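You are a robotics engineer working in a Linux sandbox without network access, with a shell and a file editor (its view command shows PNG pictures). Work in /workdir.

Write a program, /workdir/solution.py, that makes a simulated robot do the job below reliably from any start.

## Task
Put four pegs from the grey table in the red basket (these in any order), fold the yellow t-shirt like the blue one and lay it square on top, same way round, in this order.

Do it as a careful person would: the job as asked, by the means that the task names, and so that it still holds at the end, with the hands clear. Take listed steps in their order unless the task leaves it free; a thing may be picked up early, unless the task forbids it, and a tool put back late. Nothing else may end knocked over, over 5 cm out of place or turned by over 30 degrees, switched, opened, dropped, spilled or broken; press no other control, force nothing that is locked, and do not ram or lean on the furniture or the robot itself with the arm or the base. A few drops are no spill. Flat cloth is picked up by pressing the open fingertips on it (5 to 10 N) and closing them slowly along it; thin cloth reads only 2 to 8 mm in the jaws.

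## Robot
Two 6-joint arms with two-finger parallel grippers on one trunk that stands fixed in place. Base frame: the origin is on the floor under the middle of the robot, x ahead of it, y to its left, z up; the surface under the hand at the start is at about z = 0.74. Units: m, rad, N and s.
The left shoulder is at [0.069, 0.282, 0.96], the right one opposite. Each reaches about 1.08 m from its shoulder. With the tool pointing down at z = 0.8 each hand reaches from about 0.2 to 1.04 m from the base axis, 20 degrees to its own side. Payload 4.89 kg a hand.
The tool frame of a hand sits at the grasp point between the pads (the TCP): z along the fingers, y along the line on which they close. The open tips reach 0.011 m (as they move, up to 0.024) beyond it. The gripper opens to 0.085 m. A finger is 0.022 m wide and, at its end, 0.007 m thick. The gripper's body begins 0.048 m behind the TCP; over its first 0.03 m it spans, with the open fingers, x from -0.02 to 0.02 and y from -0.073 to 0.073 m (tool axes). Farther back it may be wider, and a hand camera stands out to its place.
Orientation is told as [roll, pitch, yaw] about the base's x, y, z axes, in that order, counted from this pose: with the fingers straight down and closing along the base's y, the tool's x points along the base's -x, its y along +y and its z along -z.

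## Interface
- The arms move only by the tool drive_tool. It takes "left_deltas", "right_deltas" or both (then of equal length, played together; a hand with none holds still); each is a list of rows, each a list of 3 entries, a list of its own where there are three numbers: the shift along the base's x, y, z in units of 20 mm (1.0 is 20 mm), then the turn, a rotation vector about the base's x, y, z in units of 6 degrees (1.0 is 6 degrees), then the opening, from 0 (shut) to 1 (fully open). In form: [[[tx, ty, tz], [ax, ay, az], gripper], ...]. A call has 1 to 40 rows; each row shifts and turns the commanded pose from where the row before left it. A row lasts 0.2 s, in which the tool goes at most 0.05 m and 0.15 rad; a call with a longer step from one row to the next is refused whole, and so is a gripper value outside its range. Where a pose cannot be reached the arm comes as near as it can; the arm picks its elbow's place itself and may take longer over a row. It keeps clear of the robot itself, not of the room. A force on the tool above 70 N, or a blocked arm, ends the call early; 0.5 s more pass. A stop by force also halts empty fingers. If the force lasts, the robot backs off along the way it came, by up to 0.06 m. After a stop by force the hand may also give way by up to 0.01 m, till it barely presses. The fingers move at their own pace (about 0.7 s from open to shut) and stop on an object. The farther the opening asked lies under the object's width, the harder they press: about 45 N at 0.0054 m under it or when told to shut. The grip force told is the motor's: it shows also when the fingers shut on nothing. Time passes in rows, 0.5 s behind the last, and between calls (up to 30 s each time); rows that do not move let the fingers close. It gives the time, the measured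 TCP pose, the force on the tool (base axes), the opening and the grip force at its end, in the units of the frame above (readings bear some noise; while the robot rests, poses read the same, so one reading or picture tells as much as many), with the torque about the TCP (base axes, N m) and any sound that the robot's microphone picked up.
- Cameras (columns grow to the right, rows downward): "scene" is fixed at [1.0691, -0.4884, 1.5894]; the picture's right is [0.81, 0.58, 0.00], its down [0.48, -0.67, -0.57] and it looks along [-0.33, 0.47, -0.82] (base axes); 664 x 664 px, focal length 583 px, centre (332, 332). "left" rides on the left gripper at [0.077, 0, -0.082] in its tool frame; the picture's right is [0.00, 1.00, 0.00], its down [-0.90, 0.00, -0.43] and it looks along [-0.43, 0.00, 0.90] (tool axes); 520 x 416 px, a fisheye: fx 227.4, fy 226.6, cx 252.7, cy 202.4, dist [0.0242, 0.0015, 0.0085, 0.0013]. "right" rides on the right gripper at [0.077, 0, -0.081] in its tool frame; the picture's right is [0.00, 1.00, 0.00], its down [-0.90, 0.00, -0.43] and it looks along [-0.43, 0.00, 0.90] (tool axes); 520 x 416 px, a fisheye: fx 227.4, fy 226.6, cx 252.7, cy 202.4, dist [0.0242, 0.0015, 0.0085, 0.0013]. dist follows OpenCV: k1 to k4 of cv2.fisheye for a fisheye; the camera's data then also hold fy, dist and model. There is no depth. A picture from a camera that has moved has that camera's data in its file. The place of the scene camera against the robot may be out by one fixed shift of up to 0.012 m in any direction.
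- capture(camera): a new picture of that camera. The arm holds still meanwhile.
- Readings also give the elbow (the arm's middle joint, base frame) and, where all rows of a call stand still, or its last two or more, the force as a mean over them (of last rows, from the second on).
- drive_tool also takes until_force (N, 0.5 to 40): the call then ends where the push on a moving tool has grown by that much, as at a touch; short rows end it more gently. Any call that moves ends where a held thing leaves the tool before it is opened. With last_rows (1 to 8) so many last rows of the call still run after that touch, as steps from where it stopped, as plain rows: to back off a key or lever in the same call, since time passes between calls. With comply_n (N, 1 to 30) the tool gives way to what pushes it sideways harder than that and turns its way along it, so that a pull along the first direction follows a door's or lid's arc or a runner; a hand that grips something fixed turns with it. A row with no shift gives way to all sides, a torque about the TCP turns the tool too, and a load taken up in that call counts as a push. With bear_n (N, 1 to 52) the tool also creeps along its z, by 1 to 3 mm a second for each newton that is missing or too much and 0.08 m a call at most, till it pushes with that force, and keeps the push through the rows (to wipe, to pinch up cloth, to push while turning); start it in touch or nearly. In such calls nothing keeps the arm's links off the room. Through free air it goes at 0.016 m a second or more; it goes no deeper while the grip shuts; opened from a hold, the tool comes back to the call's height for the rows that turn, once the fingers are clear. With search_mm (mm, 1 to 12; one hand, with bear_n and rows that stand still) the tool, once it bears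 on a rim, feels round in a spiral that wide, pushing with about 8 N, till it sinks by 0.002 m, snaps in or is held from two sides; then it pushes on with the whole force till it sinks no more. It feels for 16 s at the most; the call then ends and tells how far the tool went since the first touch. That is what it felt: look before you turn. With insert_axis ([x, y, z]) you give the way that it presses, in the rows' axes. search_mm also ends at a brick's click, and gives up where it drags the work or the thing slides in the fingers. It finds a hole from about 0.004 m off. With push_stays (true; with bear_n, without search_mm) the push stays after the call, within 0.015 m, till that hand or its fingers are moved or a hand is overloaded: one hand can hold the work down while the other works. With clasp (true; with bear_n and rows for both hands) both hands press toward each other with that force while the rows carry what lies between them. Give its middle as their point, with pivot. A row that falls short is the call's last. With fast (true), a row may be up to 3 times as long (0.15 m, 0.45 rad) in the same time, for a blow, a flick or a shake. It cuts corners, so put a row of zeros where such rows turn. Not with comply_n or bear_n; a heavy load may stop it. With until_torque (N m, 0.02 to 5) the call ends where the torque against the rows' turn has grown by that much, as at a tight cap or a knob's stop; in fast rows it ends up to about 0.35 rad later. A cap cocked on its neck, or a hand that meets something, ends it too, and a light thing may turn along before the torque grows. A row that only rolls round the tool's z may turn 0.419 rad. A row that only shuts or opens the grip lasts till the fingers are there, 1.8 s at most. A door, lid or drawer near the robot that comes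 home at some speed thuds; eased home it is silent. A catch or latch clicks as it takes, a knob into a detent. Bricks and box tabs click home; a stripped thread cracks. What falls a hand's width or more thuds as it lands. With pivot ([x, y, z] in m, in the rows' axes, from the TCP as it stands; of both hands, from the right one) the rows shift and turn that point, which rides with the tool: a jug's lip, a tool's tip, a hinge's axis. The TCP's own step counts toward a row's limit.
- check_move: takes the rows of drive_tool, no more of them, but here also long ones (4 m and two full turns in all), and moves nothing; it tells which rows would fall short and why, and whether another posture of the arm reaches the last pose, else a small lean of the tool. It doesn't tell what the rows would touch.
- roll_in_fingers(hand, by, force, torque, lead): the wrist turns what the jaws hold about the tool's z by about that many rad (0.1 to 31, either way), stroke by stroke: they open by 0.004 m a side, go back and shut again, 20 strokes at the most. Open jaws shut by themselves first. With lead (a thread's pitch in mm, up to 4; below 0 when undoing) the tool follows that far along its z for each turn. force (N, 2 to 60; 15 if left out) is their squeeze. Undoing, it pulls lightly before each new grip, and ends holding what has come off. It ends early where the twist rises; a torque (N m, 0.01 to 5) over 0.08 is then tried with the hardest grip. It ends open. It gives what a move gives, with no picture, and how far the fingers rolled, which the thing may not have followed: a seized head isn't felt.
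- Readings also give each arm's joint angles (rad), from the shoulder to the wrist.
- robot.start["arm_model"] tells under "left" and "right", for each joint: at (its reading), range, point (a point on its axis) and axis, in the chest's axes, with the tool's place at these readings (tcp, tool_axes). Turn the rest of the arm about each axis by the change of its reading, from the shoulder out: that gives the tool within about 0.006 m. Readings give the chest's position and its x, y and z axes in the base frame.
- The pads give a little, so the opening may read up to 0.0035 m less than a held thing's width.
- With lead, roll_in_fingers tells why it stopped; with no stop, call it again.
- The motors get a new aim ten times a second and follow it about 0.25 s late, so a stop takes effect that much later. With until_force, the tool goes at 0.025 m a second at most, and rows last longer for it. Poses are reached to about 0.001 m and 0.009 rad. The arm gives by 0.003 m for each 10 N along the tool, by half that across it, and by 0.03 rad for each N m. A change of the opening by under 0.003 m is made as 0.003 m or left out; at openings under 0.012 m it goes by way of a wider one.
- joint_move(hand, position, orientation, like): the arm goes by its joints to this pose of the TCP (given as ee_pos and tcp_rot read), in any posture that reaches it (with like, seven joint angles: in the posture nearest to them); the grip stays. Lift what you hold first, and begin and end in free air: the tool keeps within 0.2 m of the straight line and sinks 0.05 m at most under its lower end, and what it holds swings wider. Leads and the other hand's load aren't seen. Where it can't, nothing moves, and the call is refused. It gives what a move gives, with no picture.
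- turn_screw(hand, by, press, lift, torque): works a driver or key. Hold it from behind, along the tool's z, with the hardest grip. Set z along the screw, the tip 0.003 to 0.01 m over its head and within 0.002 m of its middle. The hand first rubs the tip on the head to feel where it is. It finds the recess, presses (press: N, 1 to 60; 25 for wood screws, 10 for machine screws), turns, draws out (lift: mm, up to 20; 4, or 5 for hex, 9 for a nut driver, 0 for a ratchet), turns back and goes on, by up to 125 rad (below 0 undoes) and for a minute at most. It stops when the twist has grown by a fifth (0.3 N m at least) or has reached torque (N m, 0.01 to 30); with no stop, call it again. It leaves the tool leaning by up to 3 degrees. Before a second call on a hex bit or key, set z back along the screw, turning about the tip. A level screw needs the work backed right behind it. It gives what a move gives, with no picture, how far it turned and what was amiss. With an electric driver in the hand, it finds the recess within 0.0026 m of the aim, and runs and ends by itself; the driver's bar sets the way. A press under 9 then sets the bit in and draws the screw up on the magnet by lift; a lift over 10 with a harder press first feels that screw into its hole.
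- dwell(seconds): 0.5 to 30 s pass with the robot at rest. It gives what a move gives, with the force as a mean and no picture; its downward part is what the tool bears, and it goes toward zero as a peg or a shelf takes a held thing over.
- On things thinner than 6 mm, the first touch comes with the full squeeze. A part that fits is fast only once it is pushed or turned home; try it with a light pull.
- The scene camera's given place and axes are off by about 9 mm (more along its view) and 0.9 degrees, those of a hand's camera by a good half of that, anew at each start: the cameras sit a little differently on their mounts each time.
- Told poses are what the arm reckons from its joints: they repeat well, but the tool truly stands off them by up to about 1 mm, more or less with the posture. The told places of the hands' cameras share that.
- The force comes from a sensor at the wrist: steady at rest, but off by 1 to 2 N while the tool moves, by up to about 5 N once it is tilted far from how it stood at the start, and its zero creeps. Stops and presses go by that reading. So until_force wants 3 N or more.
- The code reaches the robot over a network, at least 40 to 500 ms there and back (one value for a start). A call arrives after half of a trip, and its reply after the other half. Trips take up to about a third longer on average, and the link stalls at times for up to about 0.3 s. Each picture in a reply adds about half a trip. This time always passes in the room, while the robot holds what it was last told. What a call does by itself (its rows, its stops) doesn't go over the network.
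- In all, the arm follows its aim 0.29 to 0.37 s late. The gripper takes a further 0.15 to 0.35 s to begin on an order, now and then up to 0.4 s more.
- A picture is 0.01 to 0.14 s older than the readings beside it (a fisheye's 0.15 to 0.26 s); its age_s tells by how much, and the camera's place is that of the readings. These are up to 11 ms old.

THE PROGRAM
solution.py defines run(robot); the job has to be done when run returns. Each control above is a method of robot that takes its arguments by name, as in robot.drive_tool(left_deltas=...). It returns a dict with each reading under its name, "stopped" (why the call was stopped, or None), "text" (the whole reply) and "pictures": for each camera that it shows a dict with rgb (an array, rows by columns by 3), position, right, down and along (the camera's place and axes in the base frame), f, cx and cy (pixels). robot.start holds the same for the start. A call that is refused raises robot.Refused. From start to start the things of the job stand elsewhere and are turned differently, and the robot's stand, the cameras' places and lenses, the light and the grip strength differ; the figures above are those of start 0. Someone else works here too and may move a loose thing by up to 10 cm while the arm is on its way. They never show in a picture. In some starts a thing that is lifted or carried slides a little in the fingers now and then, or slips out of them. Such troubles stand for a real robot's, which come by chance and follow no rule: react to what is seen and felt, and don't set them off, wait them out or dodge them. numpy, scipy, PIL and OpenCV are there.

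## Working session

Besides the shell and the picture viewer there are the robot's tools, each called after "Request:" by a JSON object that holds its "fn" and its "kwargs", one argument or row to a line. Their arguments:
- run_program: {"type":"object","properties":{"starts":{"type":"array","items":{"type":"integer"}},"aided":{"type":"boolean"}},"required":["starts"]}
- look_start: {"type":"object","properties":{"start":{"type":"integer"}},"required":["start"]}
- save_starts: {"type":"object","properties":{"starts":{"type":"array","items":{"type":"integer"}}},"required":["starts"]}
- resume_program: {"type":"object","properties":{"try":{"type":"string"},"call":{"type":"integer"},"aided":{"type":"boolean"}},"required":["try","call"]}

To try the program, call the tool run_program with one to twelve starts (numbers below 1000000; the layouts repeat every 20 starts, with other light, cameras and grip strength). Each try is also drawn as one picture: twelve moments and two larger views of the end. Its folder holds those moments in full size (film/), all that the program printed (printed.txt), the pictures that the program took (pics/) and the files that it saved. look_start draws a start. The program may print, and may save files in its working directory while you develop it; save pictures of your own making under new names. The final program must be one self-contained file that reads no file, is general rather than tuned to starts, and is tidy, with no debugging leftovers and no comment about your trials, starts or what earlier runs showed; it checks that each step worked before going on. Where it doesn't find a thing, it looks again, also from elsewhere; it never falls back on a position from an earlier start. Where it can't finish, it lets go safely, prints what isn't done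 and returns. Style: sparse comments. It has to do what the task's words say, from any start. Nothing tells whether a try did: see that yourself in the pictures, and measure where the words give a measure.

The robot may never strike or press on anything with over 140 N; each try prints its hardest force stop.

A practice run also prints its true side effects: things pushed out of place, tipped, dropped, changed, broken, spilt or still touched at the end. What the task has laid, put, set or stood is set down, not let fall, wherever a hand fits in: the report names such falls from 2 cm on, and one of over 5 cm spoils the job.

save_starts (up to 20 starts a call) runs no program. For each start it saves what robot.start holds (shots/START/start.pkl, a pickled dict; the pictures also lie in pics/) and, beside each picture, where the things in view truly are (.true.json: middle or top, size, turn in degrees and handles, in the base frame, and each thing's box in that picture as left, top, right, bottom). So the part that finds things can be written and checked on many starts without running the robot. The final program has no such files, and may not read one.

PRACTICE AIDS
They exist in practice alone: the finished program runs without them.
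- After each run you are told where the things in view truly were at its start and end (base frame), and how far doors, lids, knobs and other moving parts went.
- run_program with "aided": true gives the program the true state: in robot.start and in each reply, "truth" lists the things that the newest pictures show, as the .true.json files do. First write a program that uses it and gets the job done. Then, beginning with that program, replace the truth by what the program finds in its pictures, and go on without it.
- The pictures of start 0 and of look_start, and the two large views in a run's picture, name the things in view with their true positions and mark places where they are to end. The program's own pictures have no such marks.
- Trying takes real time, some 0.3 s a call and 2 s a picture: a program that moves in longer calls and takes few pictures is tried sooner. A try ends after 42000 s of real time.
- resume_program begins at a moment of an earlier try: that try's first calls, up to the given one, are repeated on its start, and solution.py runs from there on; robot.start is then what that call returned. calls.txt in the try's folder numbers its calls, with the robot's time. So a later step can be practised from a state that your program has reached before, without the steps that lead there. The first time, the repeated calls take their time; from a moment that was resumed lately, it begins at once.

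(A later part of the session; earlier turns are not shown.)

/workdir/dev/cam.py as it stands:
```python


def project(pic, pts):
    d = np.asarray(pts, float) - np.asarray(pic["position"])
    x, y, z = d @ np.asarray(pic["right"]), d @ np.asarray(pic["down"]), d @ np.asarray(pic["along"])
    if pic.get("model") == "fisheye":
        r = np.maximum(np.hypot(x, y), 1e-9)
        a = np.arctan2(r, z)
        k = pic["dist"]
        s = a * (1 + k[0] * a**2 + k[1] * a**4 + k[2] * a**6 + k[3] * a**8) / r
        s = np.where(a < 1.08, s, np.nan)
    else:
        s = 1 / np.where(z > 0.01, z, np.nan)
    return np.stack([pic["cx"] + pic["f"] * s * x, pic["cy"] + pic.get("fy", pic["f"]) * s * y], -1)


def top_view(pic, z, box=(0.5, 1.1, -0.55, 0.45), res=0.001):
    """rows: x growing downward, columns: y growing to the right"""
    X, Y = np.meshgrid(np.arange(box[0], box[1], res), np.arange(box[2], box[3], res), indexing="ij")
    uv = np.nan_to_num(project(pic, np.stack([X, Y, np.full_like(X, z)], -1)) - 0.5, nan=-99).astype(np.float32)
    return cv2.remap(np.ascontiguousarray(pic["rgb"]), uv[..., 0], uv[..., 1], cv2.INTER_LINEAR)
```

```bash
cd /workdir && for s in 20 27; do echo == $s; cat runs/007_start$s/log.txt | cut -c1-220 | head -50; ls runs/007_start$s/pics | head -80 | tr '\n' ' '; done; cat dev/multi.py dev/mont.py
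```

```text
== 20
[ 0] variant: {} | 
[ 60] calibrated: (0.0011, {'left': ([ 0.0064, -0.006 , -0.0028, 0.0099, 0.0021, -0.0031]), 'right': ([-0.0022, -0.0005, 0.0104, 0.0063, 0.0031, 0.0033])}) | 15.6 l[0.8147 0.122 0.96 ] g0.0851 F0.7 r[ 0.815 -0.1783 0.960
[ 87] red: (([0.7262, 0.2706]), ([0.7261, 0.2706]), 3.8140, ([0.1175, 0.1472]), ([0.117 , 0.1463]), 0.7896) | 26.1 l[0.801 0.2563 0.9805] g0.0851 F-0.2 r[ 0.5795 -0.4798 1.0007] g0.0851 F0.5
[ 109] peg: (([0.8433, 0.303 ]), 11.7123, ([0.0819, 0.0213])) | 34.3 l[0.8567 0.3199 0.8744] g0.0598 F-0.3 r[ 0.5796 -0.4796 1.0008] g0.0851 F0.2
[ 115] peg: (([0.8427, 0.3029]), 10.8952, ([0.0821, 0.0218])) | 36.4 l[0.8435 0.3031 0.8753] g0.0598 F-0.4 r[ 0.5796 -0.4795 1.0007] g0.0851 F0.4
[ 132] touch: True | 43.3 l[0.8427 0.3032 0.7405] g0.0360 F1.3 r[ 0.5797 -0.4795 1.0007] g0.0851 F0.4
[ 143] picked: 0 | 46.4 l[0.8422 0.3033 0.8141] g0.0185 F-0.3 r[ 0.5797 -0.4795 1.0007] g0.0851 F0.3
[ 162] in place: (7039, 0) | 
[ 190] touch: True | 57.3 l[0.7422 0.2727 0.7498] g0.0185 F0.3 r[ 0.5797 -0.4795 1.0007] g0.0851 F0.1
[ 231] peg: (([0.7399, 0.2895]), -85.1005, ([0.0482, 0.0246])) | 71.0 l[0.7795 0.3197 0.872 ] g0.0598 F0.1 r[ 0.5796 -0.4796 1.0008] g0.0851 F0.2
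[ 240] peg: (([0.7432, 0.277 ]), -85.5326, ([0.0745, 0.0235])) | 73.6 l[0.7391 0.2903 0.8749] g0.0598 F0.5 r[ 0.5796 -0.4794 1.0008] g0.0851 F0.1
[ 246] peg: (([0.7434, 0.2712]), -86.0644, ([0.0851, 0.0238])) | 75.7 l[0.7433 0.2769 0.8751] g0.0598 F0.3 r[ 0.5797 -0.4794 1.0007] g0.0851 F0.2
[ 267] touch: True | 81.9 l[0.7434 0.271 0.7508] g0.0360 F1.5 r[ 0.5796 -0.4795 1.0007] g0.0851 F0.3
[ 284] picked: 0 | 85.4 l[0.7432 0.2709 0.8144] g0.0185 F0.0 r[ 0.5797 -0.4795 1.0006] g0.0851 F0.3
[ 293] in place: (6753, 0) | 
[ 323] touch: True | 93.5 l[0.7104 0.2698 0.7565] g0.0185 F0.9 r[ 0.5797 -0.4795 1.0007] g0.0851 F0.3
[ 373] peg: (([0.9118, 0.2278]), -25.6585, ([0.0814, 0.0218])) | 106.7 l[0.9247 0.2423 0.8755] g0.0598 F0.1 r[ 0.5795 -0.4798 1.0007] g0.0851 F0.9
[ 382] peg: (([0.9116, 0.228 ]), -26.7045, ([0.081 , 0.0219])) | 108.8 l[0.9116 0.2276 0.8748] g0.0598 F-0.2 r[ 0.5797 -0.4793 1.0007] g0.0851 F0.3
[ 404] touch: True | 115.6 l[0.9111 0.2278 0.7401] g0.0360 F0.7 r[ 0.5796 -0.4794 1.0007] g0.0851 F0.4
[ 421] picked: 0 | 119.3 l[0.9111 0.228 0.8146] g0.0185 F0.5 r[ 0.5796 -0.4794 1.0007] g0.0851 F0.4
[ 436] in place: (6243, 22) | 
[ 458] touch: True | 128.6 l[0.7376 0.2709 0.7562] g0.0185 F1.0 r[ 0.5796 -0.4794 1.0007] g0.0851 F0.2
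[ 500] peg: (([0.7379, 0.2867]), -81.6846, ([0.0496, 0.0268])) | 142.5 l[0.7747 0.3178 0.8717] g0.0605 F0.8 r[ 0.5796 -0.4795 1.0007] g0.0851 F0.5
[ 509] peg: (([0.7406, 0.2732]), -85.9541, ([0.0784, 0.0244])) | 144.8 l[0.738 0.2864 0.8758] g0.0605 F0.2 r[ 0.5797 -0.4793 1.0007] g0.0851 F0.5
[ 561] peg: (([0.7378, 0.2868]), -82.4316, ([0.0502, 0.0266])) | 160.6 l[0.7743 0.3176 0.8719] g0.0595 F-0.1 r[ 0.5797 -0.4793 1.0007] g0.0851 F0.1
[ 571] peg: (([0.7409, 0.2742]), -85.9899, ([0.076 , 0.0246])) | 162.8 l[0.7377 0.2871 0.8759] g0.0595 F0.7 r[ 0.5796 -0.4792 1.0007] g0.0851 F0.6
[ 625] peg: (([0.738 , 0.2874]), -81.2519, ([0.0505, 0.0266])) | 178.3 l[0.7741 0.3185 0.8717] g0.0605 F0.2 r[ 0.5797 -0.4793 1.0008] g0.0851 F0.5
[ 634] peg: (([0.741 , 0.2743]), -86.2078, ([0.0755, 0.0242])) | 180.6 l[0.738 0.2876 0.8759] g0.0605 F0.9 r[ 0.5796 -0.4792 1.0007] g0.0851 F0.4
[ 687] peg: (([0.738 , 0.2876]), -80.5646, ([0.049 , 0.0268])) | 195.5 l[0.7748 0.3188 0.8725] g0.0605 F0.8 r[ 0.5797 -0.4793 1.0008] g0.0851 F0.0
[ 697] peg: (([0.7408, 0.2739]), -85.8629, ([0.077 , 0.0243])) | 198.0 l[0.7379 0.2875 0.8758] g0.0605 F1.2 r[ 0.5797 -0.4793 1.0007] g0.0851 F0.7
[ 753] peg: (([0.7378, 0.2878]), -82.1514, ([0.0475, 0.0264])) | 213.8 l[0.7745 0.3189 0.8713] g0.0605 F0.7 r[ 0.5796 -0.4795 1.0008] g0.0851 F0.2
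[ 761] peg: (([0.7408, 0.2747]), -85.8473, ([0.0754, 0.0242])) | 216.1 l[0.738 0.288 0.8762] g0.0605 F0.9 r[ 0.5796 -0.4793 1.0007] g0.0851 F0.7
[ 814] peg: (([0.7377, 0.2866]), -82.8300, ([0.0498, 0.0265])) | 231.7 l[0.7743 0.3182 0.8721] g0.0592 F1.2 r[ 0.5797 -0.4793 1.0007] g0.0851 F0.5
[ 823] peg: (([0.7407, 0.274 ]), -85.1700, ([0.0759, 0.0243])) | 234.0 l[0.7372 0.2872 0.8753] g0.0592 F1.0 r[ 0.5796 -0.4794 1.0007] g0.0851 F0.5
[ 885] peg: (([0.7381, 0.2872]), -82.0278, ([0.0491, 0.0264])) | 249.7 l[0.7745 0.3173 0.8715] g0.0592 F0.9 r[ 0.5797 -0.4794 1.0007] g0.0851 F0.9
[ 896] peg: (([0.7407, 0.275 ]), -85.2351, ([0.075 , 0.0244])) | 252.2 l[0.7375 0.2876 0.875 ] g0.0592 F-0.2 r[ 0.5795 -0.4793 1.0007] g0.0851 F0.7
[ 958] peg: (([0.7376, 0.2881]), -82.5814, ([0.0485, 0.0264])) | 267.7 l[0.7745 0.3189 0.8716] g0.0592 F1.5 r[ 0.5797 -0.4794 1.0007] g0.0851 F0.3
[ 967] peg: (([0.7406, 0.2743]), -85.7712, ([0.0745, 0.0242])) | 270.0 l[0.7383 0.2883 0.8754] g0.0592 F0.8 r[ 0.5797 -0.4793 1.0007] g0.0851 F0.0
[1027] peg: (([0.7382, 0.2879]), -81.8616, ([0.0504, 0.0266])) | 285.1 l[0.7747 0.3169 0.8709] g0.0605 F0.8 r[ 0.5797 -0.4794 1.0007] g0.0851 F0.8
[1037] peg: (([0.7409, 0.2741]), -85.3853, ([0.0757, 0.0241])) | 287.3 l[0.739 0.2888 0.8766] g0.0605 F0.8 r[ 0.5797 -0.4793 1.0007] g0.0851 F0.6
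[1099] peg: (([0.7378, 0.2869]), -83.0920, ([0.0496, 0.0268])) | 302.8 l[0.7751 0.3171 0.8717] g0.0592 F0.8 r[ 0.5797 -0.4794 1.0007] g0.0851 F1.0
[1110] peg: (([0.7409, 0.2747]), -85.3932, ([0.0751, 0.0243])) | 305.1 l[0.7373 0.2874 0.8756] g0.0592 F0.5 r[ 0.5796 -0.4793 1.0008] g0.0851 F0.9
[1178] peg: (([0.7379, 0.2881]), -81.6917, ([0.0487, 0.0269])) | 320.1 l[0.7747 0.3175 0.8713] g0.0605 F1.0 r[ 0.5796 -0.4794 1.0008] g0.0851 F0.4
[1189] peg: (([0.7411, 0.2742]), -85.9025, ([0.0755, 0.0244])) | 322.4 l[0.7377 0.288 0.876 ] g0.0605 F0.2 r[ 0.5796 -0.4793 1.0008] g0.0851 F0.3
000_left.json 000_left.png 000_right.json 000_right.png 000_scene.json 000_scene.png 002_scene.json 002_scene.png 004_left.json 004_left.png 005_right.json 005_right.png 008_left.json 008_left.png 009_right.json 009_right.png 011_left.json 011_left.png 012_right.json 012_right.png 015_scene.json 015_scene.png 017_left.json 017_left.png 020_left.json 020_left.png 022_scene.json 022_scene.png 029_left.json 029_left.png 033_left.json 033_left.png 041_left.json 041_left.png 049_scene.json 049_scene.png 057_left.json 057_left.png 060_left.json 060_left.png 063_left.json 063_left.png 071_left.json 071_left.png 079_scene.json 079_scene.png 086_left.json 086_left.png 090_left.json 090_left.png 098_left.json 098_left.png 106_scene.json 106_scene.png 113_left.json 113_left.png 117_left.json 117_left.png 120_left.json 120_left.png 125_scene.json 125_scene.png 132_left.json 132_left.png 136_left.json 136_left.png 139_left.json 139_left.png 144_scene.json 144_scene.png 151_left.json 151_left.png 154_left.json 154_left.png 158_left.json 158_left.png 162_scene.json 162_scene.png 169_left.json 169_left.png == 27
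[ 0] variant: {'SLEEVE_DROP': 0.048, 'SLEEVE_SHORT': 0.046, 'COLLAR_DROP': 0.04, 'COLLAR_SHORT': 0.024} | 
[ 57] calibrated: (0.0010, {'left': ([-0.0027, 0.0061, 0.0045, 0.0068, -0.0148, -0.0093]), 'right': ([-0.0033, -0.0001, -0.0009, -0.0071, -0.0013, 0.0023])}) | 14.3 l[0.8203 0.1112 0.9606] g0.0853 F0.1 r[ 0.8205 -0.1901 
[ 85] red: (([0.7273, 0.2694]), ([0.7277, 0.2694]), 3.8140, ([0.1181, 0.1475]), ([0.1178, 0.1469]), 0.7869) | 23.7 l[0.8006 0.2201 0.9803] g0.0853 F-0.1 r[ 0.5799 -0.4792 1.0003] g0.0853 F0.0
[ 106] peg: (([0.9178, 0.3058]), -2.1676, ([0.0797, 0.0207])) | 31.3 l[0.9281 0.3146 0.8754] g0.0605 F-0.7 r[ 0.58 -0.4792 1.0003] g0.0853 F0.2
[ 112] peg: (([0.917 , 0.3061]), -2.1154, ([0.0798, 0.0208])) | 33.0 l[0.9172 0.3059 0.8752] g0.0605 F-0.1 r[ 0.58 -0.4791 1.0003] g0.0853 F0.8
[ 127] touch: True | 39.4 l[0.9169 0.3063 0.7402] g0.0365 F0.5 r[ 0.5799 -0.4792 1.0003] g0.0853 F0.4
[ 138] picked: 0 | 43.0 l[0.9168 0.3062 0.8118] g0.0181 F-1.2 r[ 0.58 -0.4792 1.0003] g0.0853 F0.8
[ 155] in place: (8609, 0) | 
[ 181] touch: True | 52.9 l[0.7439 0.2698 0.7495] g0.0184 F0.3 r[ 0.58 -0.4792 1.0003] g0.0853 F0.2
[ 218] peg: (([0.9572, 0.2213]), -11.3851, ([0.0818, 0.0209])) | 65.7 l[0.9391 0.2375 0.8712] g0.0591 F-0.1 r[ 0.5799 -0.4794 1.0003] g0.0853 F0.3
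[ 225] peg: (([0.9573, 0.2212]), -11.5591, ([0.0819, 0.0209])) | 67.4 l[0.93 0.227 0.8724] g0.0591 F-0.4 r[ 0.5801 -0.4791 1.0003] g0.0853 F0.4
[ 240] touch: True | 73.6 l[0.9575 0.2219 0.7423] g0.0359 F0.7 r[ 0.5799 -0.4792 1.0003] g0.0853 F0.2
[ 254] picked: 12 | 77.2 l[0.9575 0.2215 0.8123] g0.0181 F-1.1 r[ 0.58 -0.4792 1.0003] g0.0853 F0.3
[ 272] in place: (8040, 31) | 
[ 301] touch: True | 86.7 l[0.7116 0.2675 0.7518] g0.0181 F2.5 r[ 0.5799 -0.4792 1.0003] g0.0853 F0.2
[ 347] peg: (([ 0.7633, -0.2164]), 44.4675, ([0.0812, 0.02 ])) | 98.1 l[0.5801 0.4803 0.9995] g0.0853 F0.0 r[ 0.7578 -0.2193 0.8725] g0.0605 F0.4
[ 354] peg: (([ 0.764 , -0.2155]), 45.2209, ([0.0787, 0.0198])) | 99.7 l[0.5801 0.4805 0.9994] g0.0853 F-0.3 r[ 0.7435 -0.2355 0.8723] g0.0605 F0.1
[ 374] touch: True | 105.9 l[0.5802 0.4802 0.9995] g0.0853 F-0.3 r[ 0.7637 -0.2153 0.7425] g0.0365 F1.4
[ 415] picked: 12 | 109.5 l[0.5802 0.4802 0.9995] g0.0853 F-0.2 r[ 0.7631 -0.2156 0.8118] g0.0184 F0.0
[ 434] in place: (6920, 33) | 
[ 452] touch: True | 118.5 l[0.5802 0.4803 0.9995] g0.0853 F-0.1 r[0.739 0.2701 0.7664] g0.0184 F1.5
[ 527] blue: (([ 0.716 , -0.3885]), ([ 0.7159, -0.3881]), 0.0, ([0.169, 0.159]), ([0.1681, 0.1589]), 0.7703) | 141.1 l[0.5808 0.4798 1.0003] g0.0853 F-0.6 r[ 0.8062 -0.4257 0.9801] g0.0848 F0.3
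[ 527] pile: (([ 0.7163, -0.3879]), -0.5231, ([0.1705, 0.1595]), 0.7703, 3.8146) | 141.1 l[0.5808 0.4798 1.0003] g0.0853 F-0.6 r[ 0.8062 -0.4257 0.9801] g0.0848 F0.3
[ 554] side: (1, ([ 0.8105, -0.0502]), -0.0002, -0.1770, 0.1699, [0.134, 0.134, 0.134, 0.179, 0.211, 0.157], ([0.083 , 0.2147])) | 147.6 l[0.82 0.1055 0.9801] g0.0853 F-0.3 r[ 0.8201 -0.185 0.9808] g0.0848 F0.2
[ 607] press: {'right': 0.001, 'left': 0.001} | 157.2 l[0.8778 0.1388 0.7436] g0.0324 F8.5 r[0.6528 0.0687 0.7431] g0.0321 F6.1
[ 876] pinched: {'right': 15.7, 'left': 44.6} | 164.6 l[0.8812 0.1251 0.7429] g0.0016 F2.8 r[0.6517 0.0544 0.7435] g0.0041 F2.1
[1049] turned: | 167.6 l[ 0.8811 -0.0232 0.7868] g0.0016 F-0.2 r[0.6519 0.0013 0.7555] g0.0035 F-0.7
[1193] side: (1, ([ 0.8105, -0.0502]), -0.0002, -0.1770, 0.1679, [0.073, 0.073, 0.075, 0.077, 0.078, 0.076], ([0.1 , 0.078])) | 176.2 l[0.8106 0.0949 0.9803] g0.0853 F-0.6 r[ 0.8108 -0.1953 0.9796] g0.0853 F-0.3
[1193] side: (-1, ([ 0.8105, -0.0495]), 0.3066, -0.1774, 0.1677, [0.133, 0.133, 0.133, 0.181, 0.212, 0.154], ([ 0.0829, -0.2141])) | 176.2 l[0.8106 0.0949 0.9803] g0.0853 F-0.6 r[ 0.8108 -0.1953 0.9796] g0.0853 F-0.3
[1264] press: {'left': 0.001, 'right': 0.001} | 185.5 l[ 0.653 -0.1687 0.7433] g0.0327 F4.5 r[ 0.8789 -0.2406 0.7437] g0.0321 F8.2
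[1415] pinched: {'left': 44.1, 'right': 44.8} | 188.8 l[ 0.6524 -0.1539 0.743 ] g0.0032 F0.0 r[ 0.8829 -0.2271 0.7426] g0.0019 F4.5
[1641] turned: | 191.9 l[ 0.6517 -0.1036 0.7554] g0.0027 F3.9 r[ 0.8809 -0.072 0.7866] g0.0019 F0.9
[1735] side: (-1, ([ 0.8105, -0.0495]), 0.3066, -0.1792, 0.1663, [0.077, 0.079, 0.08, 0.08, 0.083, 0.082], ([ 0.1157, -0.083 ])) | 202.2 l[0.8071 0.0559 0.9795] g0.0853 F-1.0 r[ 0.8078 -0.235 0.98 ] g0.0853 F0.3
[1735] half: (([ 0.7941, -0.0523]), -0.2148, 0.6314, 0.9785, [(0.076, 0.075), (0.076, 0.077), (0.078, 0.079), (0.079, 0.078), (0.078, 0.077)]) | 202.2 l[0.8071 0.0559 0.9795] g0.0853 F-1.0 r[ 0.8078 -0.235 0.98 ] g0.0853
[1836] press: {'left': 0.002, 'right': 0.002} | 211.9 l[0.9601 0.0053 0.7467] g0.0343 F4.5 r[ 0.9567 -0.1109 0.7472] g0.0335 F3.5
[1884] press: {'left': 0.0009, 'right': 0.001} | 212.8 l[0.9602 0.0053 0.7466] g0.0343 F7.8 r[ 0.9573 -0.111 0.747 ] g0.0335 F6.9
[1995] pinched: {'left': 43.9, 'right': 44.9} | 215.6 l[ 0.9471 -0.0023 0.7476] g0.0027 F5.6 r[ 0.9452 -0.1044 0.7478] g0.0024 F5.2
[2169] turned: | 219.5 l[ 0.6862 -0.0009 0.7789] g0.0027 F0.7 r[ 0.6867 -0.103 0.7769] g0.0024 F0.7
[2308] half: (([ 0.7941, -0.0523]), -0.2148, 0.6366, 0.7995, [(0.073, 0.076), (0.074, 0.079), (0.077, 0.08), (0.077, 0.08), (0.075, 0.081)]) | 229.5 l[0.7204 0.0936 0.9802] g0.0853 F-0.6 r[ 0.7197 -0.1974 0.9799] g0.0853
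[2335] blue: (([ 0.716, -0.388]), ([ 0.7161, -0.3882]), 0.0, ([0.169, 0.158]), ([0.1677, 0.1591]), 0.7685) | 238.3 l[0.5802 0.4801 0.9996] g0.0853 F-0.7 r[ 0.8068 -0.4258 0.9803] g0.0853 F0.1
[2335] pile: (([ 0.7168, -0.3889]), 0.8825, ([0.1718, 0.1602]), 0.7685, 0.3830) | 238.3 l[0.5802 0.4801 0.9996] g0.0853 F-0.7 r[ 0.8068 -0.4258 0.9803] g0.0853 F0.1
[2335] bundle: (([ 0.7174, -0.054 ]), -0.5405, ([0.1633, 0.1573]), 0.0820) | 238.3 l[0.5802 0.4801 0.9996] g0.0853 F-0.7 r[ 0.8068 -0.4258 0.9803] g0.0853 F0.1
[2379] press: {'right': 0.0065} | 244.6 l[0.58 0.4803 0.9997] g0.0853 F-0.4 r[ 0.7742 -0.0548 0.7441] g0.0605 F3.8
[2400] press: {'right': 0.0054} | 245.6 l[0.58 0.4803 0.9997] g0.0853 F-0.5 r[ 0.775 -0.0547 0.7438] g0.0608 F6.0
[2553] pinched: {'right': 13.6} | 249.3 l[0.5801 0.4803 0.9996] g0.0853 F-0.7 r[ 0.7457 -0.0542 0.7533] g0.0067 F0.8
[2701] hanging: | 251.9 l[0.5801 0.4802 0.9997] g0.0853 F-0.7 r[ 0.6857 -0.054 0.965 ] g0.0067 F-0.4
[3095] laid: | 260.6 l[0.5802 0.4802 0.9996] g0.0853 F-0.6 r[ 0.6877 -0.3886 0.7926] g0.0065 F0.7
[3200] RESULT: (([-0.0264, -0.0092, 0.0247, 0.0052]), ([0.1701, 0.1562]), 3.8810, 0.9084) | 267.3 l[0.5801 0.4804 0.9997] g0.0853 F-0.7 r[ 0.7872 -0.3889 1.0202] g0.0853 F-0.1
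000_left.json 000_left.png 000_right.json 000_right.png 000_scene.json 000_scene.png 002_scene.json 002_scene.png 004_left.json 004_left.png 005_right.json 005_right.png 008_left.json 008_left.png 009_right.json 009_right.png 011_left.json 011_left.png 012_right.json 012_right.png 015_scene.json 015_scene.png 017_left.json 017_left.png 019_left.json 019_left.png 022_scene.json 022_scene.png 029_left.json 029_left.png 033_left.json 033_left.png 041_left.json 041_left.png 049_scene.json 049_scene.png 057_left.json 057_left.png 062_left.json 062_left.png 070_left.json 070_left.png 078_scene.json 078_scene.png 085_right.json 085_right.png 089_right.json 089_right.png 097_right.json 097_right.png 105_scene.json 105_scene.png 107_left.json 107_left.png 108_right.json 108_right.png 110_left.json 110_left.png 111_right.json 111_right.png 114_scene.json 114_scene.png 116_right.json 116_right.png 118_right.json 118_right.png 121_scene.json 121_scene.png 123_left.json 123_left.png 124_right.json 124_right.png 138_left.json 138_left.png 139_right.json 139_right.png 152_left.json 152_left.png 153_right.json 153_right.png # multi.py runprefix starts(comma) H item... ; item = index into the run's picture list (1-based, negative ok)[:t = top view around box][:crop]
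import sys,glob,os
argv=sys.argv; sys.argv=['x']
exec(open('/workdir/dev/tv.py').read().split("if __name__")[0])
H=int(argv[3]); rows=[]
for s in argv[2].split(','):
    d=f'/workdir/runs/{argv[1]}_start{s}'
    fs=[f for f in sorted(glob.glob(d+'/pics/*.png')) if not os.path.basename(f).startswith('000')]
    row=[]
    for it in argv[4:]:
        a=it.split(':'); i=int(a[0])
        try: f=fs[i-1 if i>0 else i]
        except IndexError: continue
        p=load(f); im=p['rgb']
        if len(a)>1 and a[1]=='t':
            z,*box=eval(a[2]); res=(box[1]-box[0])/H; im=grid(top_view(p,z,box,res),box,res)
        elif len(a)>1 and a[1]=='c':
            x,y,z,r=eval(a[2]); u=project(p,[[x,y,z]])[0]; k=int(p['f']*r/np.linalg.norm(np.array([x,y,z])-p['position']))
            im=cv2.getRectSubPix(im,(2*k,2*k),tuple(map(float,u)))
        elif len(a)>1:
            x0,y0,x1,y1=eval(a[1]); im=im[y0:y1,x0:x1]
        im=cv2.resize(im,(int(im.shape[1]*H/im.shape[0]),H),interpolation=cv2.INTER_CUBIC if im.shape[0]<H else cv2.INTER_AREA)
        cv2.putText(im,f's{s} '+os.path.basename(f)[:-4],(3,H-6),0,0.45,(0,255,0)); row.append(im)
    rows.append(np.hstack(row))
per=int(os.environ.get('PER',1))
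rows=[np.hstack(rows[i:i+per]) for i in range(0,len(rows),per)]
W=max(r.shape[1] for r in rows)
cv2.imwrite('/workdir/pics/a.png',np.vstack([np.pad(r,((0,0),(0,W-r.shape[1]),(0,0))) for r in rows])[...,::-1])
import sys,glob,os
from PIL import Image,ImageDraw
# usage: mont.py rundir cols height name1 name2 ...   (name: glob in pics, optional :x0,y0,x1,y1)
d=sorted(glob.glob(f'/workdir/runs/{sys.argv[1]}*'))[-1]; cols=int(sys.argv[2]); H=int(sys.argv[3])
ims=[]
for a in sys.argv[4:] or ['*']:
    n,_,c=a.partition(':')
    for f in sorted(glob.glob(f'{d}/{n}.png' if '/' in n else f'{d}/pics/{n}.png')):
        if os.path.basename(f).startswith('000') and not n.startswith('000'): continue
        im=Image.open(f).convert('RGB')
        if c: im=im.crop(tuple(map(int,c.split(','))))
        im=im.resize((int(im.width*H/im.height),H),Image.LANCZOS)
        ImageDraw.Draw(im).text((3,3),os.path.basename(f)[:-4],fill=(0,255,0))
        ims.append(im)
rows=[ims[i:i+cols] for i in range(0,len(ims),cols)]
W=Image.new('RGB',(max(sum(i.width for i in r) for r in rows),H*len(rows)))
for k,r in enumerate(rows):
    x=0
    for i in r: W.paste(i,(x,k*H)); x+=i.width
W.save('/workdir/pics/a.png'); print(W.size)
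```

```bash
cd /workdir && cat dev/sim.py; cat dev/mock.py
```

```text
"""offline stand-in: python3 dev/sim.py START [-v] [basket=dx,dy] [slip=n] [peg=dx,dy]"""
import sys,os,pickle,json,numpy as np,cv2
sys.path.insert(0,'/workdir/dev')
from mock import links,clear,DOWN,Rot
exec(open('/workdir/dev/cam.py').read())
OPT=dict(a.split('=') for a in sys.argv if '=' in a)
def rect(c,yaw,a,b):
    u=np.array([np.cos(np.radians(yaw)),np.sin(np.radians(yaw))]); v=np.array([-u[1],u[0]])
    return np.array([c+i*a/2*u+j*b/2*v for i,j in((1,1),(1,-1),(-1,-1),(-1,1))])
def dense(P): return np.vstack([np.linspace(a,b,max(2,int(np.linalg.norm(a-b)/0.004))) for a,b in zip(P,np.roll(P,-1,0))])
def tipl(g): return np.interp(g,[0.02,0.04,0.06,0.085],[0.024,0.0225,0.019,0.011])
class Sim:
    class Refused(Exception): pass
    def __init__(s,n):
        s.start=pickle.load(open(f'/workdir/shots/{n}/start.pkl','rb')); s.r=dict(s.start); rng=np.random.default_rng(n)
        th=[t for c in('scene','left','right') for t in json.load(open(f'/workdir/shots/{n}/pics/000_{c}.true.json'))['things']]
        s.pegs=[]
        for t in th:
            if t['name']=='peg' and all(np.hypot(*(q[0]-t['centre'][:2]))>.005 for q in s.pegs): s.pegs.append([np.array(t['centre'][:2]),t['yaw'],0.756])
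        s.basket=np.array([.725,.27]); s.pile=np.array([.716,-.37])
        half=[(.626,.136),(.83,.136),(.815,.175),(.888,.216),(.94,.13),(.978,.048),(.968,0)]
        P=np.array(half+[(x,-y) for x,y in half[::-1]])+(0,-.05); im=np.zeros((1300,1300),np.uint8); cv2.fillPoly(im,[np.round(P*1000+(0,650)).astype(np.int32)],1)
        s.cloth=(np.argwhere(im)[:,::-1]-(0,650))/1000; s.cz=.743
        s.p={h:np.array(s.r[h+'_ee_pos']) for h in('left','right')}; s.R={h:DOWN.copy() for h in s.p}; s.g={h:.085 for h in s.p}; s.n=0; s.held={}; s.grabs=0
        s.err={c:np.r_[rng.normal(0,.003,3),rng.normal(0,.005,3)]*(2 if c=='scene' else 1) for c in('left','right','scene')}; print({c:np.round(e,4) for c,e in s.err.items()})
    def tip(s,h): return s.p[h]+tipl(s.g[h])*s.R[h][:,2]
    def support(s,q):
        if np.all(abs(q[:2]-s.basket)<(.055,.07)): return .748 if np.all(abs(q[:2]-s.basket)<(.03,.03)) else .79
        return .74
    def drive_tool(s,left_deltas=None,right_deltas=None,until_force=None,**k):
        rows={'left':left_deltas,'right':right_deltas}; n=len(left_deltas or right_deltas); assert 1<=n<=40
        if left_deltas and right_deltas: assert len(left_deltas)==len(right_deltas)
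        mx={h:0 for h in rows}; cl=(9,); low=(9,); r=dict(s.r); stop=None; lets=[]
        for i in range(n):
            C={}
            for h in rows:
                if rows[h]:
                    t,w,g=rows[h][i]; t=np.array(t)*.02; w=np.radians(np.array(w)*6)
                    assert np.linalg.norm(t)<=.05 and np.linalg.norm(w)<=.15 and 0<=g<=1,(t,w,g)
                    s.p[h]=s.p[h]+t; s.R[h]=Rot.from_rotvec(w).as_matrix()@s.R[h]; s.g[h]=g*.085; q=s.tip(h)
                    yaw=np.degrees(np.arctan2(-s.R[h][0,1],s.R[h][1,1]))
                    if until_force and q[2]<s.support(q): stop='touch'
                    if g==0 and h not in s.held and q[2]<.76:
                        for pg in s.pegs:
                            if np.linalg.norm(pg[0]-q[:2])<.012: s.held[h]=('peg',pg,pg[1]-yaw); s.grabs+=1; print('  grab peg off',np.round(pg[0]-q[:2],4),round((pg[1]-yaw+90)%180-90,1)); break
                        else:
                            if np.linalg.norm(s.cloth-q[:2],axis=1).min()<.005: s.held[h]=('cloth',q.copy(),yaw); s.grabs+=1
                        if s.grabs==1 and 'basket' in OPT: s.basket=s.basket+eval(OPT.pop('basket'))
                    if h in s.held and s.held[h][0]=='peg': s.held[h][1][:]=[q[:2],yaw+s.held[h][2],q[2]+.012]
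                    slip=h in s.held and str(s.grabs)==OPT.get('slip') and q[2]>.80
                    if h in s.held and (g>0 or slip):
                        k=s.held.pop(h)
                        if slip: stop='slipped'; OPT.pop('slip')
                        if k[0]=='peg': print('  peg left at',np.round(q,3),round(k[1][1])); k[1][2]=.756
                        elif not slip: lets.append((k[1],q,yaw-k[2]))
                D,C[h]=links(h,s.p[h],s.R[h]); mx[h]=max(mx[h],D)
                for nm in('cam','link','box','w1','w2','w3'):
                    c=C[h][nm]; q=min(c[:2],key=lambda q:q[2])
                    if q[0]>0.56: low=min(low,(q[2]-c[2]-.74,h,nm))
            cl=min(cl,clear(C['left'],C['right']))
            if stop: break
        if lets:
            a=np.mean([l[0][:2] for l in lets],0); b=np.mean([l[1][:2] for l in lets],0); print('  cloth',[(np.round(l[0],3),np.round(l[1],3)) for l in lets])
            if abs((lets[0][2]+180)%360-180)>120 and np.linalg.norm(a-b)>.2:
                R=Rot.from_euler('z',lets[0][2],degrees=True).as_matrix()[:2,:2]; s.cloth=(s.cloth-a)@R.T+b; s.cz=.795
            elif np.linalg.norm(a-b)>.03:
                d=(a-b)/np.linalg.norm(a-b); o=(s.cloth-(a+b)/2)@d+(.009 if abs(d[1])>.5 else .013); s.cloth=s.cloth-2*np.maximum(o,0)[:,None]*d; s.cz+=.004
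        for h in rows:
            r[h+'_ee_pos']=list(s.p[h]); r[h+'_tcp_rot']=list(Rot.from_matrix(s.R[h]@DOWN).as_euler('xyz')); r[h+'_ft_force']=[0,0,6. if s.tip(h)[2]<0.748 else 0]
            r[h+'_finger_gap']=s.g[h] if h not in s.held else .021 if s.held[h][0]=='peg' else .004
        r['clock']=round(r['clock']+n*.2+.7,1); r['stopped']=stop; s.r=r; s.n+=1
        flag='!!' if max(mx.values())>.812 or cl[0]<.02 or low[0]<.005 else '  '
        if flag=='!!' or '-v' in sys.argv: print(f"{flag} call {s.n} t={r['clock']} n={n} reach L{mx['left']:.3f} R{mx['right']:.3f} clear {cl[0]:.3f} {cl[1:]} low {low[0]:.3f} {low[1:]} at {np.round(s.tip('left'),3)} {np.round(s.tip('right'),3)}")
        return r
    def capture(s,camera):
        s.n+=1; pic=dict(s.start['pictures'][camera])
        if camera!='scene':
            R=s.R[camera]; a=np.radians(25.4); pic.update(position=list(s.p[camera]+R@[.077,0,-.082]),right=list(R[:,1]),down=list(R@[-np.cos(a),0,-np.sin(a)]),along=list(R@[-np.sin(a),0,np.cos(a)]))
        C=np.array([pic['right'],pic['down'],pic['along']]).T; e=s.err[camera]; C2=C@Rot.from_rotvec(e[3:]).as_matrix()
        true=dict(pic,position=pic['position']+C@e[:3],right=C2[:,0],down=C2[:,1],along=C2[:,2])
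        im=np.full(pic['rgb'].shape,165,np.uint8)
        def draw(P,z,col,line=False):
            P=dense(P); uv=project(true,np.c_[P,np.full(len(P),z)]); uv=uv[np.isfinite(uv).all(1)]
            if len(uv)>2:
                uv=[np.round((uv-.5)*16).astype(np.int32)]
                cv2.polylines(im,uv,True,col,1,cv2.LINE_AA,4) if line else cv2.fillPoly(im,uv,col,cv2.LINE_8,4)
        m=np.zeros((1300,1300),np.uint8); ij=np.round(s.cloth*1000+(0,650)).astype(int); m[ij[:,1],ij[:,0]]=1
        c=max(cv2.findContours(cv2.morphologyEx(m,cv2.MORPH_CLOSE,np.ones((3,3))),0,2)[0],key=len)[:,0]
        items=[((c-(0,650))/1000,s.cz,(220,190,60)),(rect(s.basket,94,.14,.11),.79,(210,55,45)),(rect(s.pile,1,.178,.163),.772,(40,80,150))]
        items+=[(rect(q[0],q[1],.084,.022),q[2]-.004,(110,50,150)) for q in s.pegs]
        for P,z,col in sorted(items,key=lambda t:t[1]):
            draw(P,z,col)
            if col==(40,80,150):
                for r in(.03,.04): draw(np.array([s.pile+(.08-r*np.sin(a),1.2*r*np.cos(a)) for a in np.linspace(0,np.pi,9)]),.778,(25,50,100),True)
        pic['rgb']=im; s.r=dict(s.r,clock=s.r['clock']+.3); return {'pictures':{camera:pic}}
    def check_move(s,left_deltas=None,right_deltas=None):
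        h='left' if left_deltas else 'right'; t,w,g=(left_deltas or right_deltas)[0]
        D=links(h,s.p[h]+np.array(t)*.02,Rot.from_rotvec(np.radians(np.array(w)*6)).as_matrix()@s.R[h])[0]
        return {'text':'ok'} if D<.817 else {'text':'short',h+' hand would fall short':1}
    def dwell(s,seconds): return s.r
if __name__=='__main__':
    os.chdir('/tmp'); ns={}; exec(compile(open('/workdir/solution.py').read(),'solution.py','exec'),ns); m=Sim(int(sys.argv[1])); ns['run'](m); print('clock',m.r['clock'],'calls',m.n)
import sys, pickle, numpy as np
from scipy.spatial.transform import Rotation as Rot
DOWN=np.diag([-1.,1,-1]); Z=np.array([0,0,1.])
def links(h,p,R):
    s=1 if h=='left' else -1
    b=np.array([0.06,0.42*s,0.96]); z=R[:,2]; P5=p-0.242*z
    v=(P5-b)[:2]; rho=np.sqrt(v@v-0.134**2); a=np.arctan2(v[1],v[0])+s*np.arctan2(0.134,rho)
    u=np.array([np.cos(a),np.sin(a),0]); n=np.cross(Z,u)
    z5=np.cross(z,n); z5/=np.linalg.norm(z5)
    P4i=P5-0.1*z5; P4=P4i+s*0.127*n
    r=(P4-b)@u; dz=P4[2]-0.96; D=np.hypot(r,dz)
    al=np.arctan2(dz,r)+np.arccos(np.clip((0.425**2+D*D-0.392**2)/(2*0.425*D),-1,1))
    E=b+0.425*(np.cos(al)*u+np.sin(al)*Z)
    x,y=R[:,0],R[:,1]
    caps={'upper':(b-s*.138*n,E-s*.138*n,.055),'elbow':(E-s*.138*n,E,.06),'fore':(E,P4,.042),'w1':(P4+s*.01*n,P4i-s*.02*n,.042),'w2':(P4i-.02*z5,P5,.042),'w3':(P5-.02*z,p-.11*z,.042),
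      'fing':(p-.09*z,p+.01*z,.014),'link':(p-.07*z+.035*y,p-.07*z-.035*y,.02),'cam':(p-.085*z+.077*x,p-.11*z+.04*x,.02),'box':(p-.11*z-.045*x,p-.13*z-.045*x,.025)}
    return D,caps
def segd(a,b,c,d):
    t=np.linspace(0,1,12)[:,None]; P=a+t*(b-a); e=d-c
    s=np.clip((P-c)@e/(e@e),0,1)[:,None]; return np.linalg.norm(P-c-s*e,axis=1).min()
def clear(A,B): return min((segd(a[0],a[1],b[0],b[1])-a[2]-b[2],i,j) for i,a in A.items() for j,b in B.items())
class Mock:
    class Refused(Exception): pass
    def __init__(s,n):
        s.start=pickle.load(open(f'/workdir/shots/{n}/start.pkl','rb')); s.r=dict(s.start)
        import json; s.truth=json.load(open(f'/workdir/shots/{n}/pics/000_scene.true.json'))['things']; s.start['truth']=s.truth
        s.p={h:np.array(s.r[h+'_ee_pos']) for h in('left','right')}; s.R={h:DOWN.copy() for h in s.p}; s.n=0
    def drive_tool(s,left_deltas=None,right_deltas=None,**k):
        rows={'left':left_deltas,'right':right_deltas}; n=len(left_deltas or right_deltas); assert 1<=n<=40
        mx={h:0 for h in rows}; cl=(9,); low=(9,)
        r=dict(s.r)
        for i in range(n):
            C={}
            for h in rows:
                if rows[h]:
                    t,w,g=rows[h][i]; t=np.array(t)*.02; w=np.radians(np.array(w)*6)
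                    assert np.linalg.norm(t)<=.05 and np.linalg.norm(w)<=.15,(t,w)
                    s.p[h]=s.p[h]+t; s.R[h]=Rot.from_rotvec(w).as_matrix()@s.R[h]; r[h+'_finger_gap']=max(g*.085,.004)
                D,C[h]=links(h,s.p[h],s.R[h]); mx[h]=max(mx[h],D)
                for nm in('cam','link','box','w1','w2','w3'):
                    c=C[h][nm]; q=min(c[:2],key=lambda q:q[2])
                    if q[0]>0.56: low=min(low,(q[2]-c[2]-.74,h,nm))
            cl=min(cl,clear(C['left'],C['right']))
        for h in rows:
            r[h+'_ee_pos']=list(s.p[h]); r[h+'_tcp_rot']=list(Rot.from_matrix(s.R[h]@DOWN).as_euler('xyz')); r[h+'_ft_force']=[0,0,6. if s.p[h][2]<0.772 else 0]
        r['clock']=round(r['clock']+n*.2+.7,1); r['stopped']=None; s.r=r; s.n+=1
        flag='!!' if max(mx.values())>.812 or cl[0]<.015 or low[0]<.005 else '  '
        if flag=='!!' or '-v' in sys.argv: print(f"{flag} call {s.n} t={r['clock']} n={n} reach L{mx['left']:.3f} R{mx['right']:.3f} clear {cl[0]:.3f} {cl[1:]} low {low[0]:.3f} {low[1:]}")
        return r
    def capture(s,camera): s.n+=1; return {'pictures':{camera:s.start['pictures'][camera]},'truth':s.truth}
    def check_move(s,**k): return {'text':'ok'}
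    def dwell(s,seconds): return s.r
if __name__=='__main__':
    ns={}; exec(open('/workdir/solution.py').read(),ns); m=Mock(int(sys.argv[1])); ns['run'](m); print('clock',m.r['clock'])
```

```bash
cd /workdir && python3 dev/mont.py 007_start27 3 460 105_scene 108_right 111_right 078_scene 107_left 110_left && cp pics/a.png pics/b.png && python3 dev/mont.py 007_start20 3 460 049_scene 057_left 063_left 106_scene 113_left 120_left; cat dev/tv.py dev/cam.py
```

```text
(1610, 920)
(1610, 920)
import sys,glob,json,os
exec(open('/workdir/dev/lib.py').read()); exec(open('/workdir/dev/cam.py').read())
def load(f):
    p=json.load(open(f[:-4]+'.json')); p['rgb']=cv2.imread(f)[...,::-1].copy(); return p
def grid(im,box,res):
    im=im.copy()
    for x in np.arange(np.ceil(box[0]*20)/20,box[1],0.05):
        r=int(round((x-box[0])/res)); 
        for y in np.arange(np.ceil(box[2]*20)/20,box[3],0.05):
            c=int(round((y-box[2])/res)); cv2.drawMarker(im,(c,r),(255,0,0),cv2.MARKER_CROSS,7)
        cv2.putText(im,f'{x:.2f}',(0,r+4),0,0.4,(0,255,255))
    for y in np.arange(np.ceil(box[2]*20)/20,box[3],0.05):
        cv2.putText(im,f'{y:.2f}',(int((y-box[2])/res)-16,10),0,0.4,(0,255,255))
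    return im
if __name__=='__main__':
    # tv.py run z x0,x1,y0,y1 res cols names...
    d=sorted(glob.glob(f'/workdir/runs/{sys.argv[1]}*'))[-1]; z=float(sys.argv[2]); box=eval(sys.argv[3]); res=float(sys.argv[4]); cols=int(sys.argv[5])
    ims=[]
    for n in sys.argv[6:]:
        for f in sorted(glob.glob(f'{d}/pics/{n}.png')):
            im=grid(top_view(load(f),z,box,res),box,res); cv2.putText(im,os.path.basename(f)[:-4],(40,28),0,0.5,(0,255,0)); ims.append(im)
    while len(ims)%cols: ims.append(ims[0]*0)
    cv2.imwrite('/workdir/pics/a.png',np.vstack([np.hstack(ims[i:i+cols]) for i in range(0,len(ims),cols)])[...,::-1])


def project(pic, pts):
    d = np.asarray(pts, float) - np.asarray(pic["position"])
    x, y, z = d @ np.asarray(pic["right"]), d @ np.asarray(pic["down"]), d @ np.asarray(pic["along"])
    if pic.get("model") == "fisheye":
        r = np.maximum(np.hypot(x, y), 1e-9)
        a = np.arctan2(r, z)
        k = pic["dist"]
        s = a * (1 + k[0] * a**2 + k[1] * a**4 + k[2] * a**6 + k[3] * a**8) / r
        s = np.where(a < 1.08, s, np.nan)
    else:
        s = 1 / np.where(z > 0.01, z, np.nan)
    return np.stack([pic["cx"] + pic["f"] * s * x, pic["cy"] + pic.get("fy", pic["f"]) * s * y], -1)


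def top_view(pic, z, box=(0.5, 1.1, -0.55, 0.45), res=0.001):
    """rows: x growing downward, columns: y growing to the right"""
    X, Y = np.meshgrid(np.arange(box[0], box[1], res), np.arange(box[2], box[3], res), indexing="ij")
    uv = np.nan_to_num(project(pic, np.stack([X, Y, np.full_like(X, z)], -1)) - 0.5, nan=-99).astype(np.float32)
    return cv2.remap(np.ascontiguousarray(pic["rgb"]), uv[..., 0], uv[..., 1], cv2.INTER_LINEAR)
```

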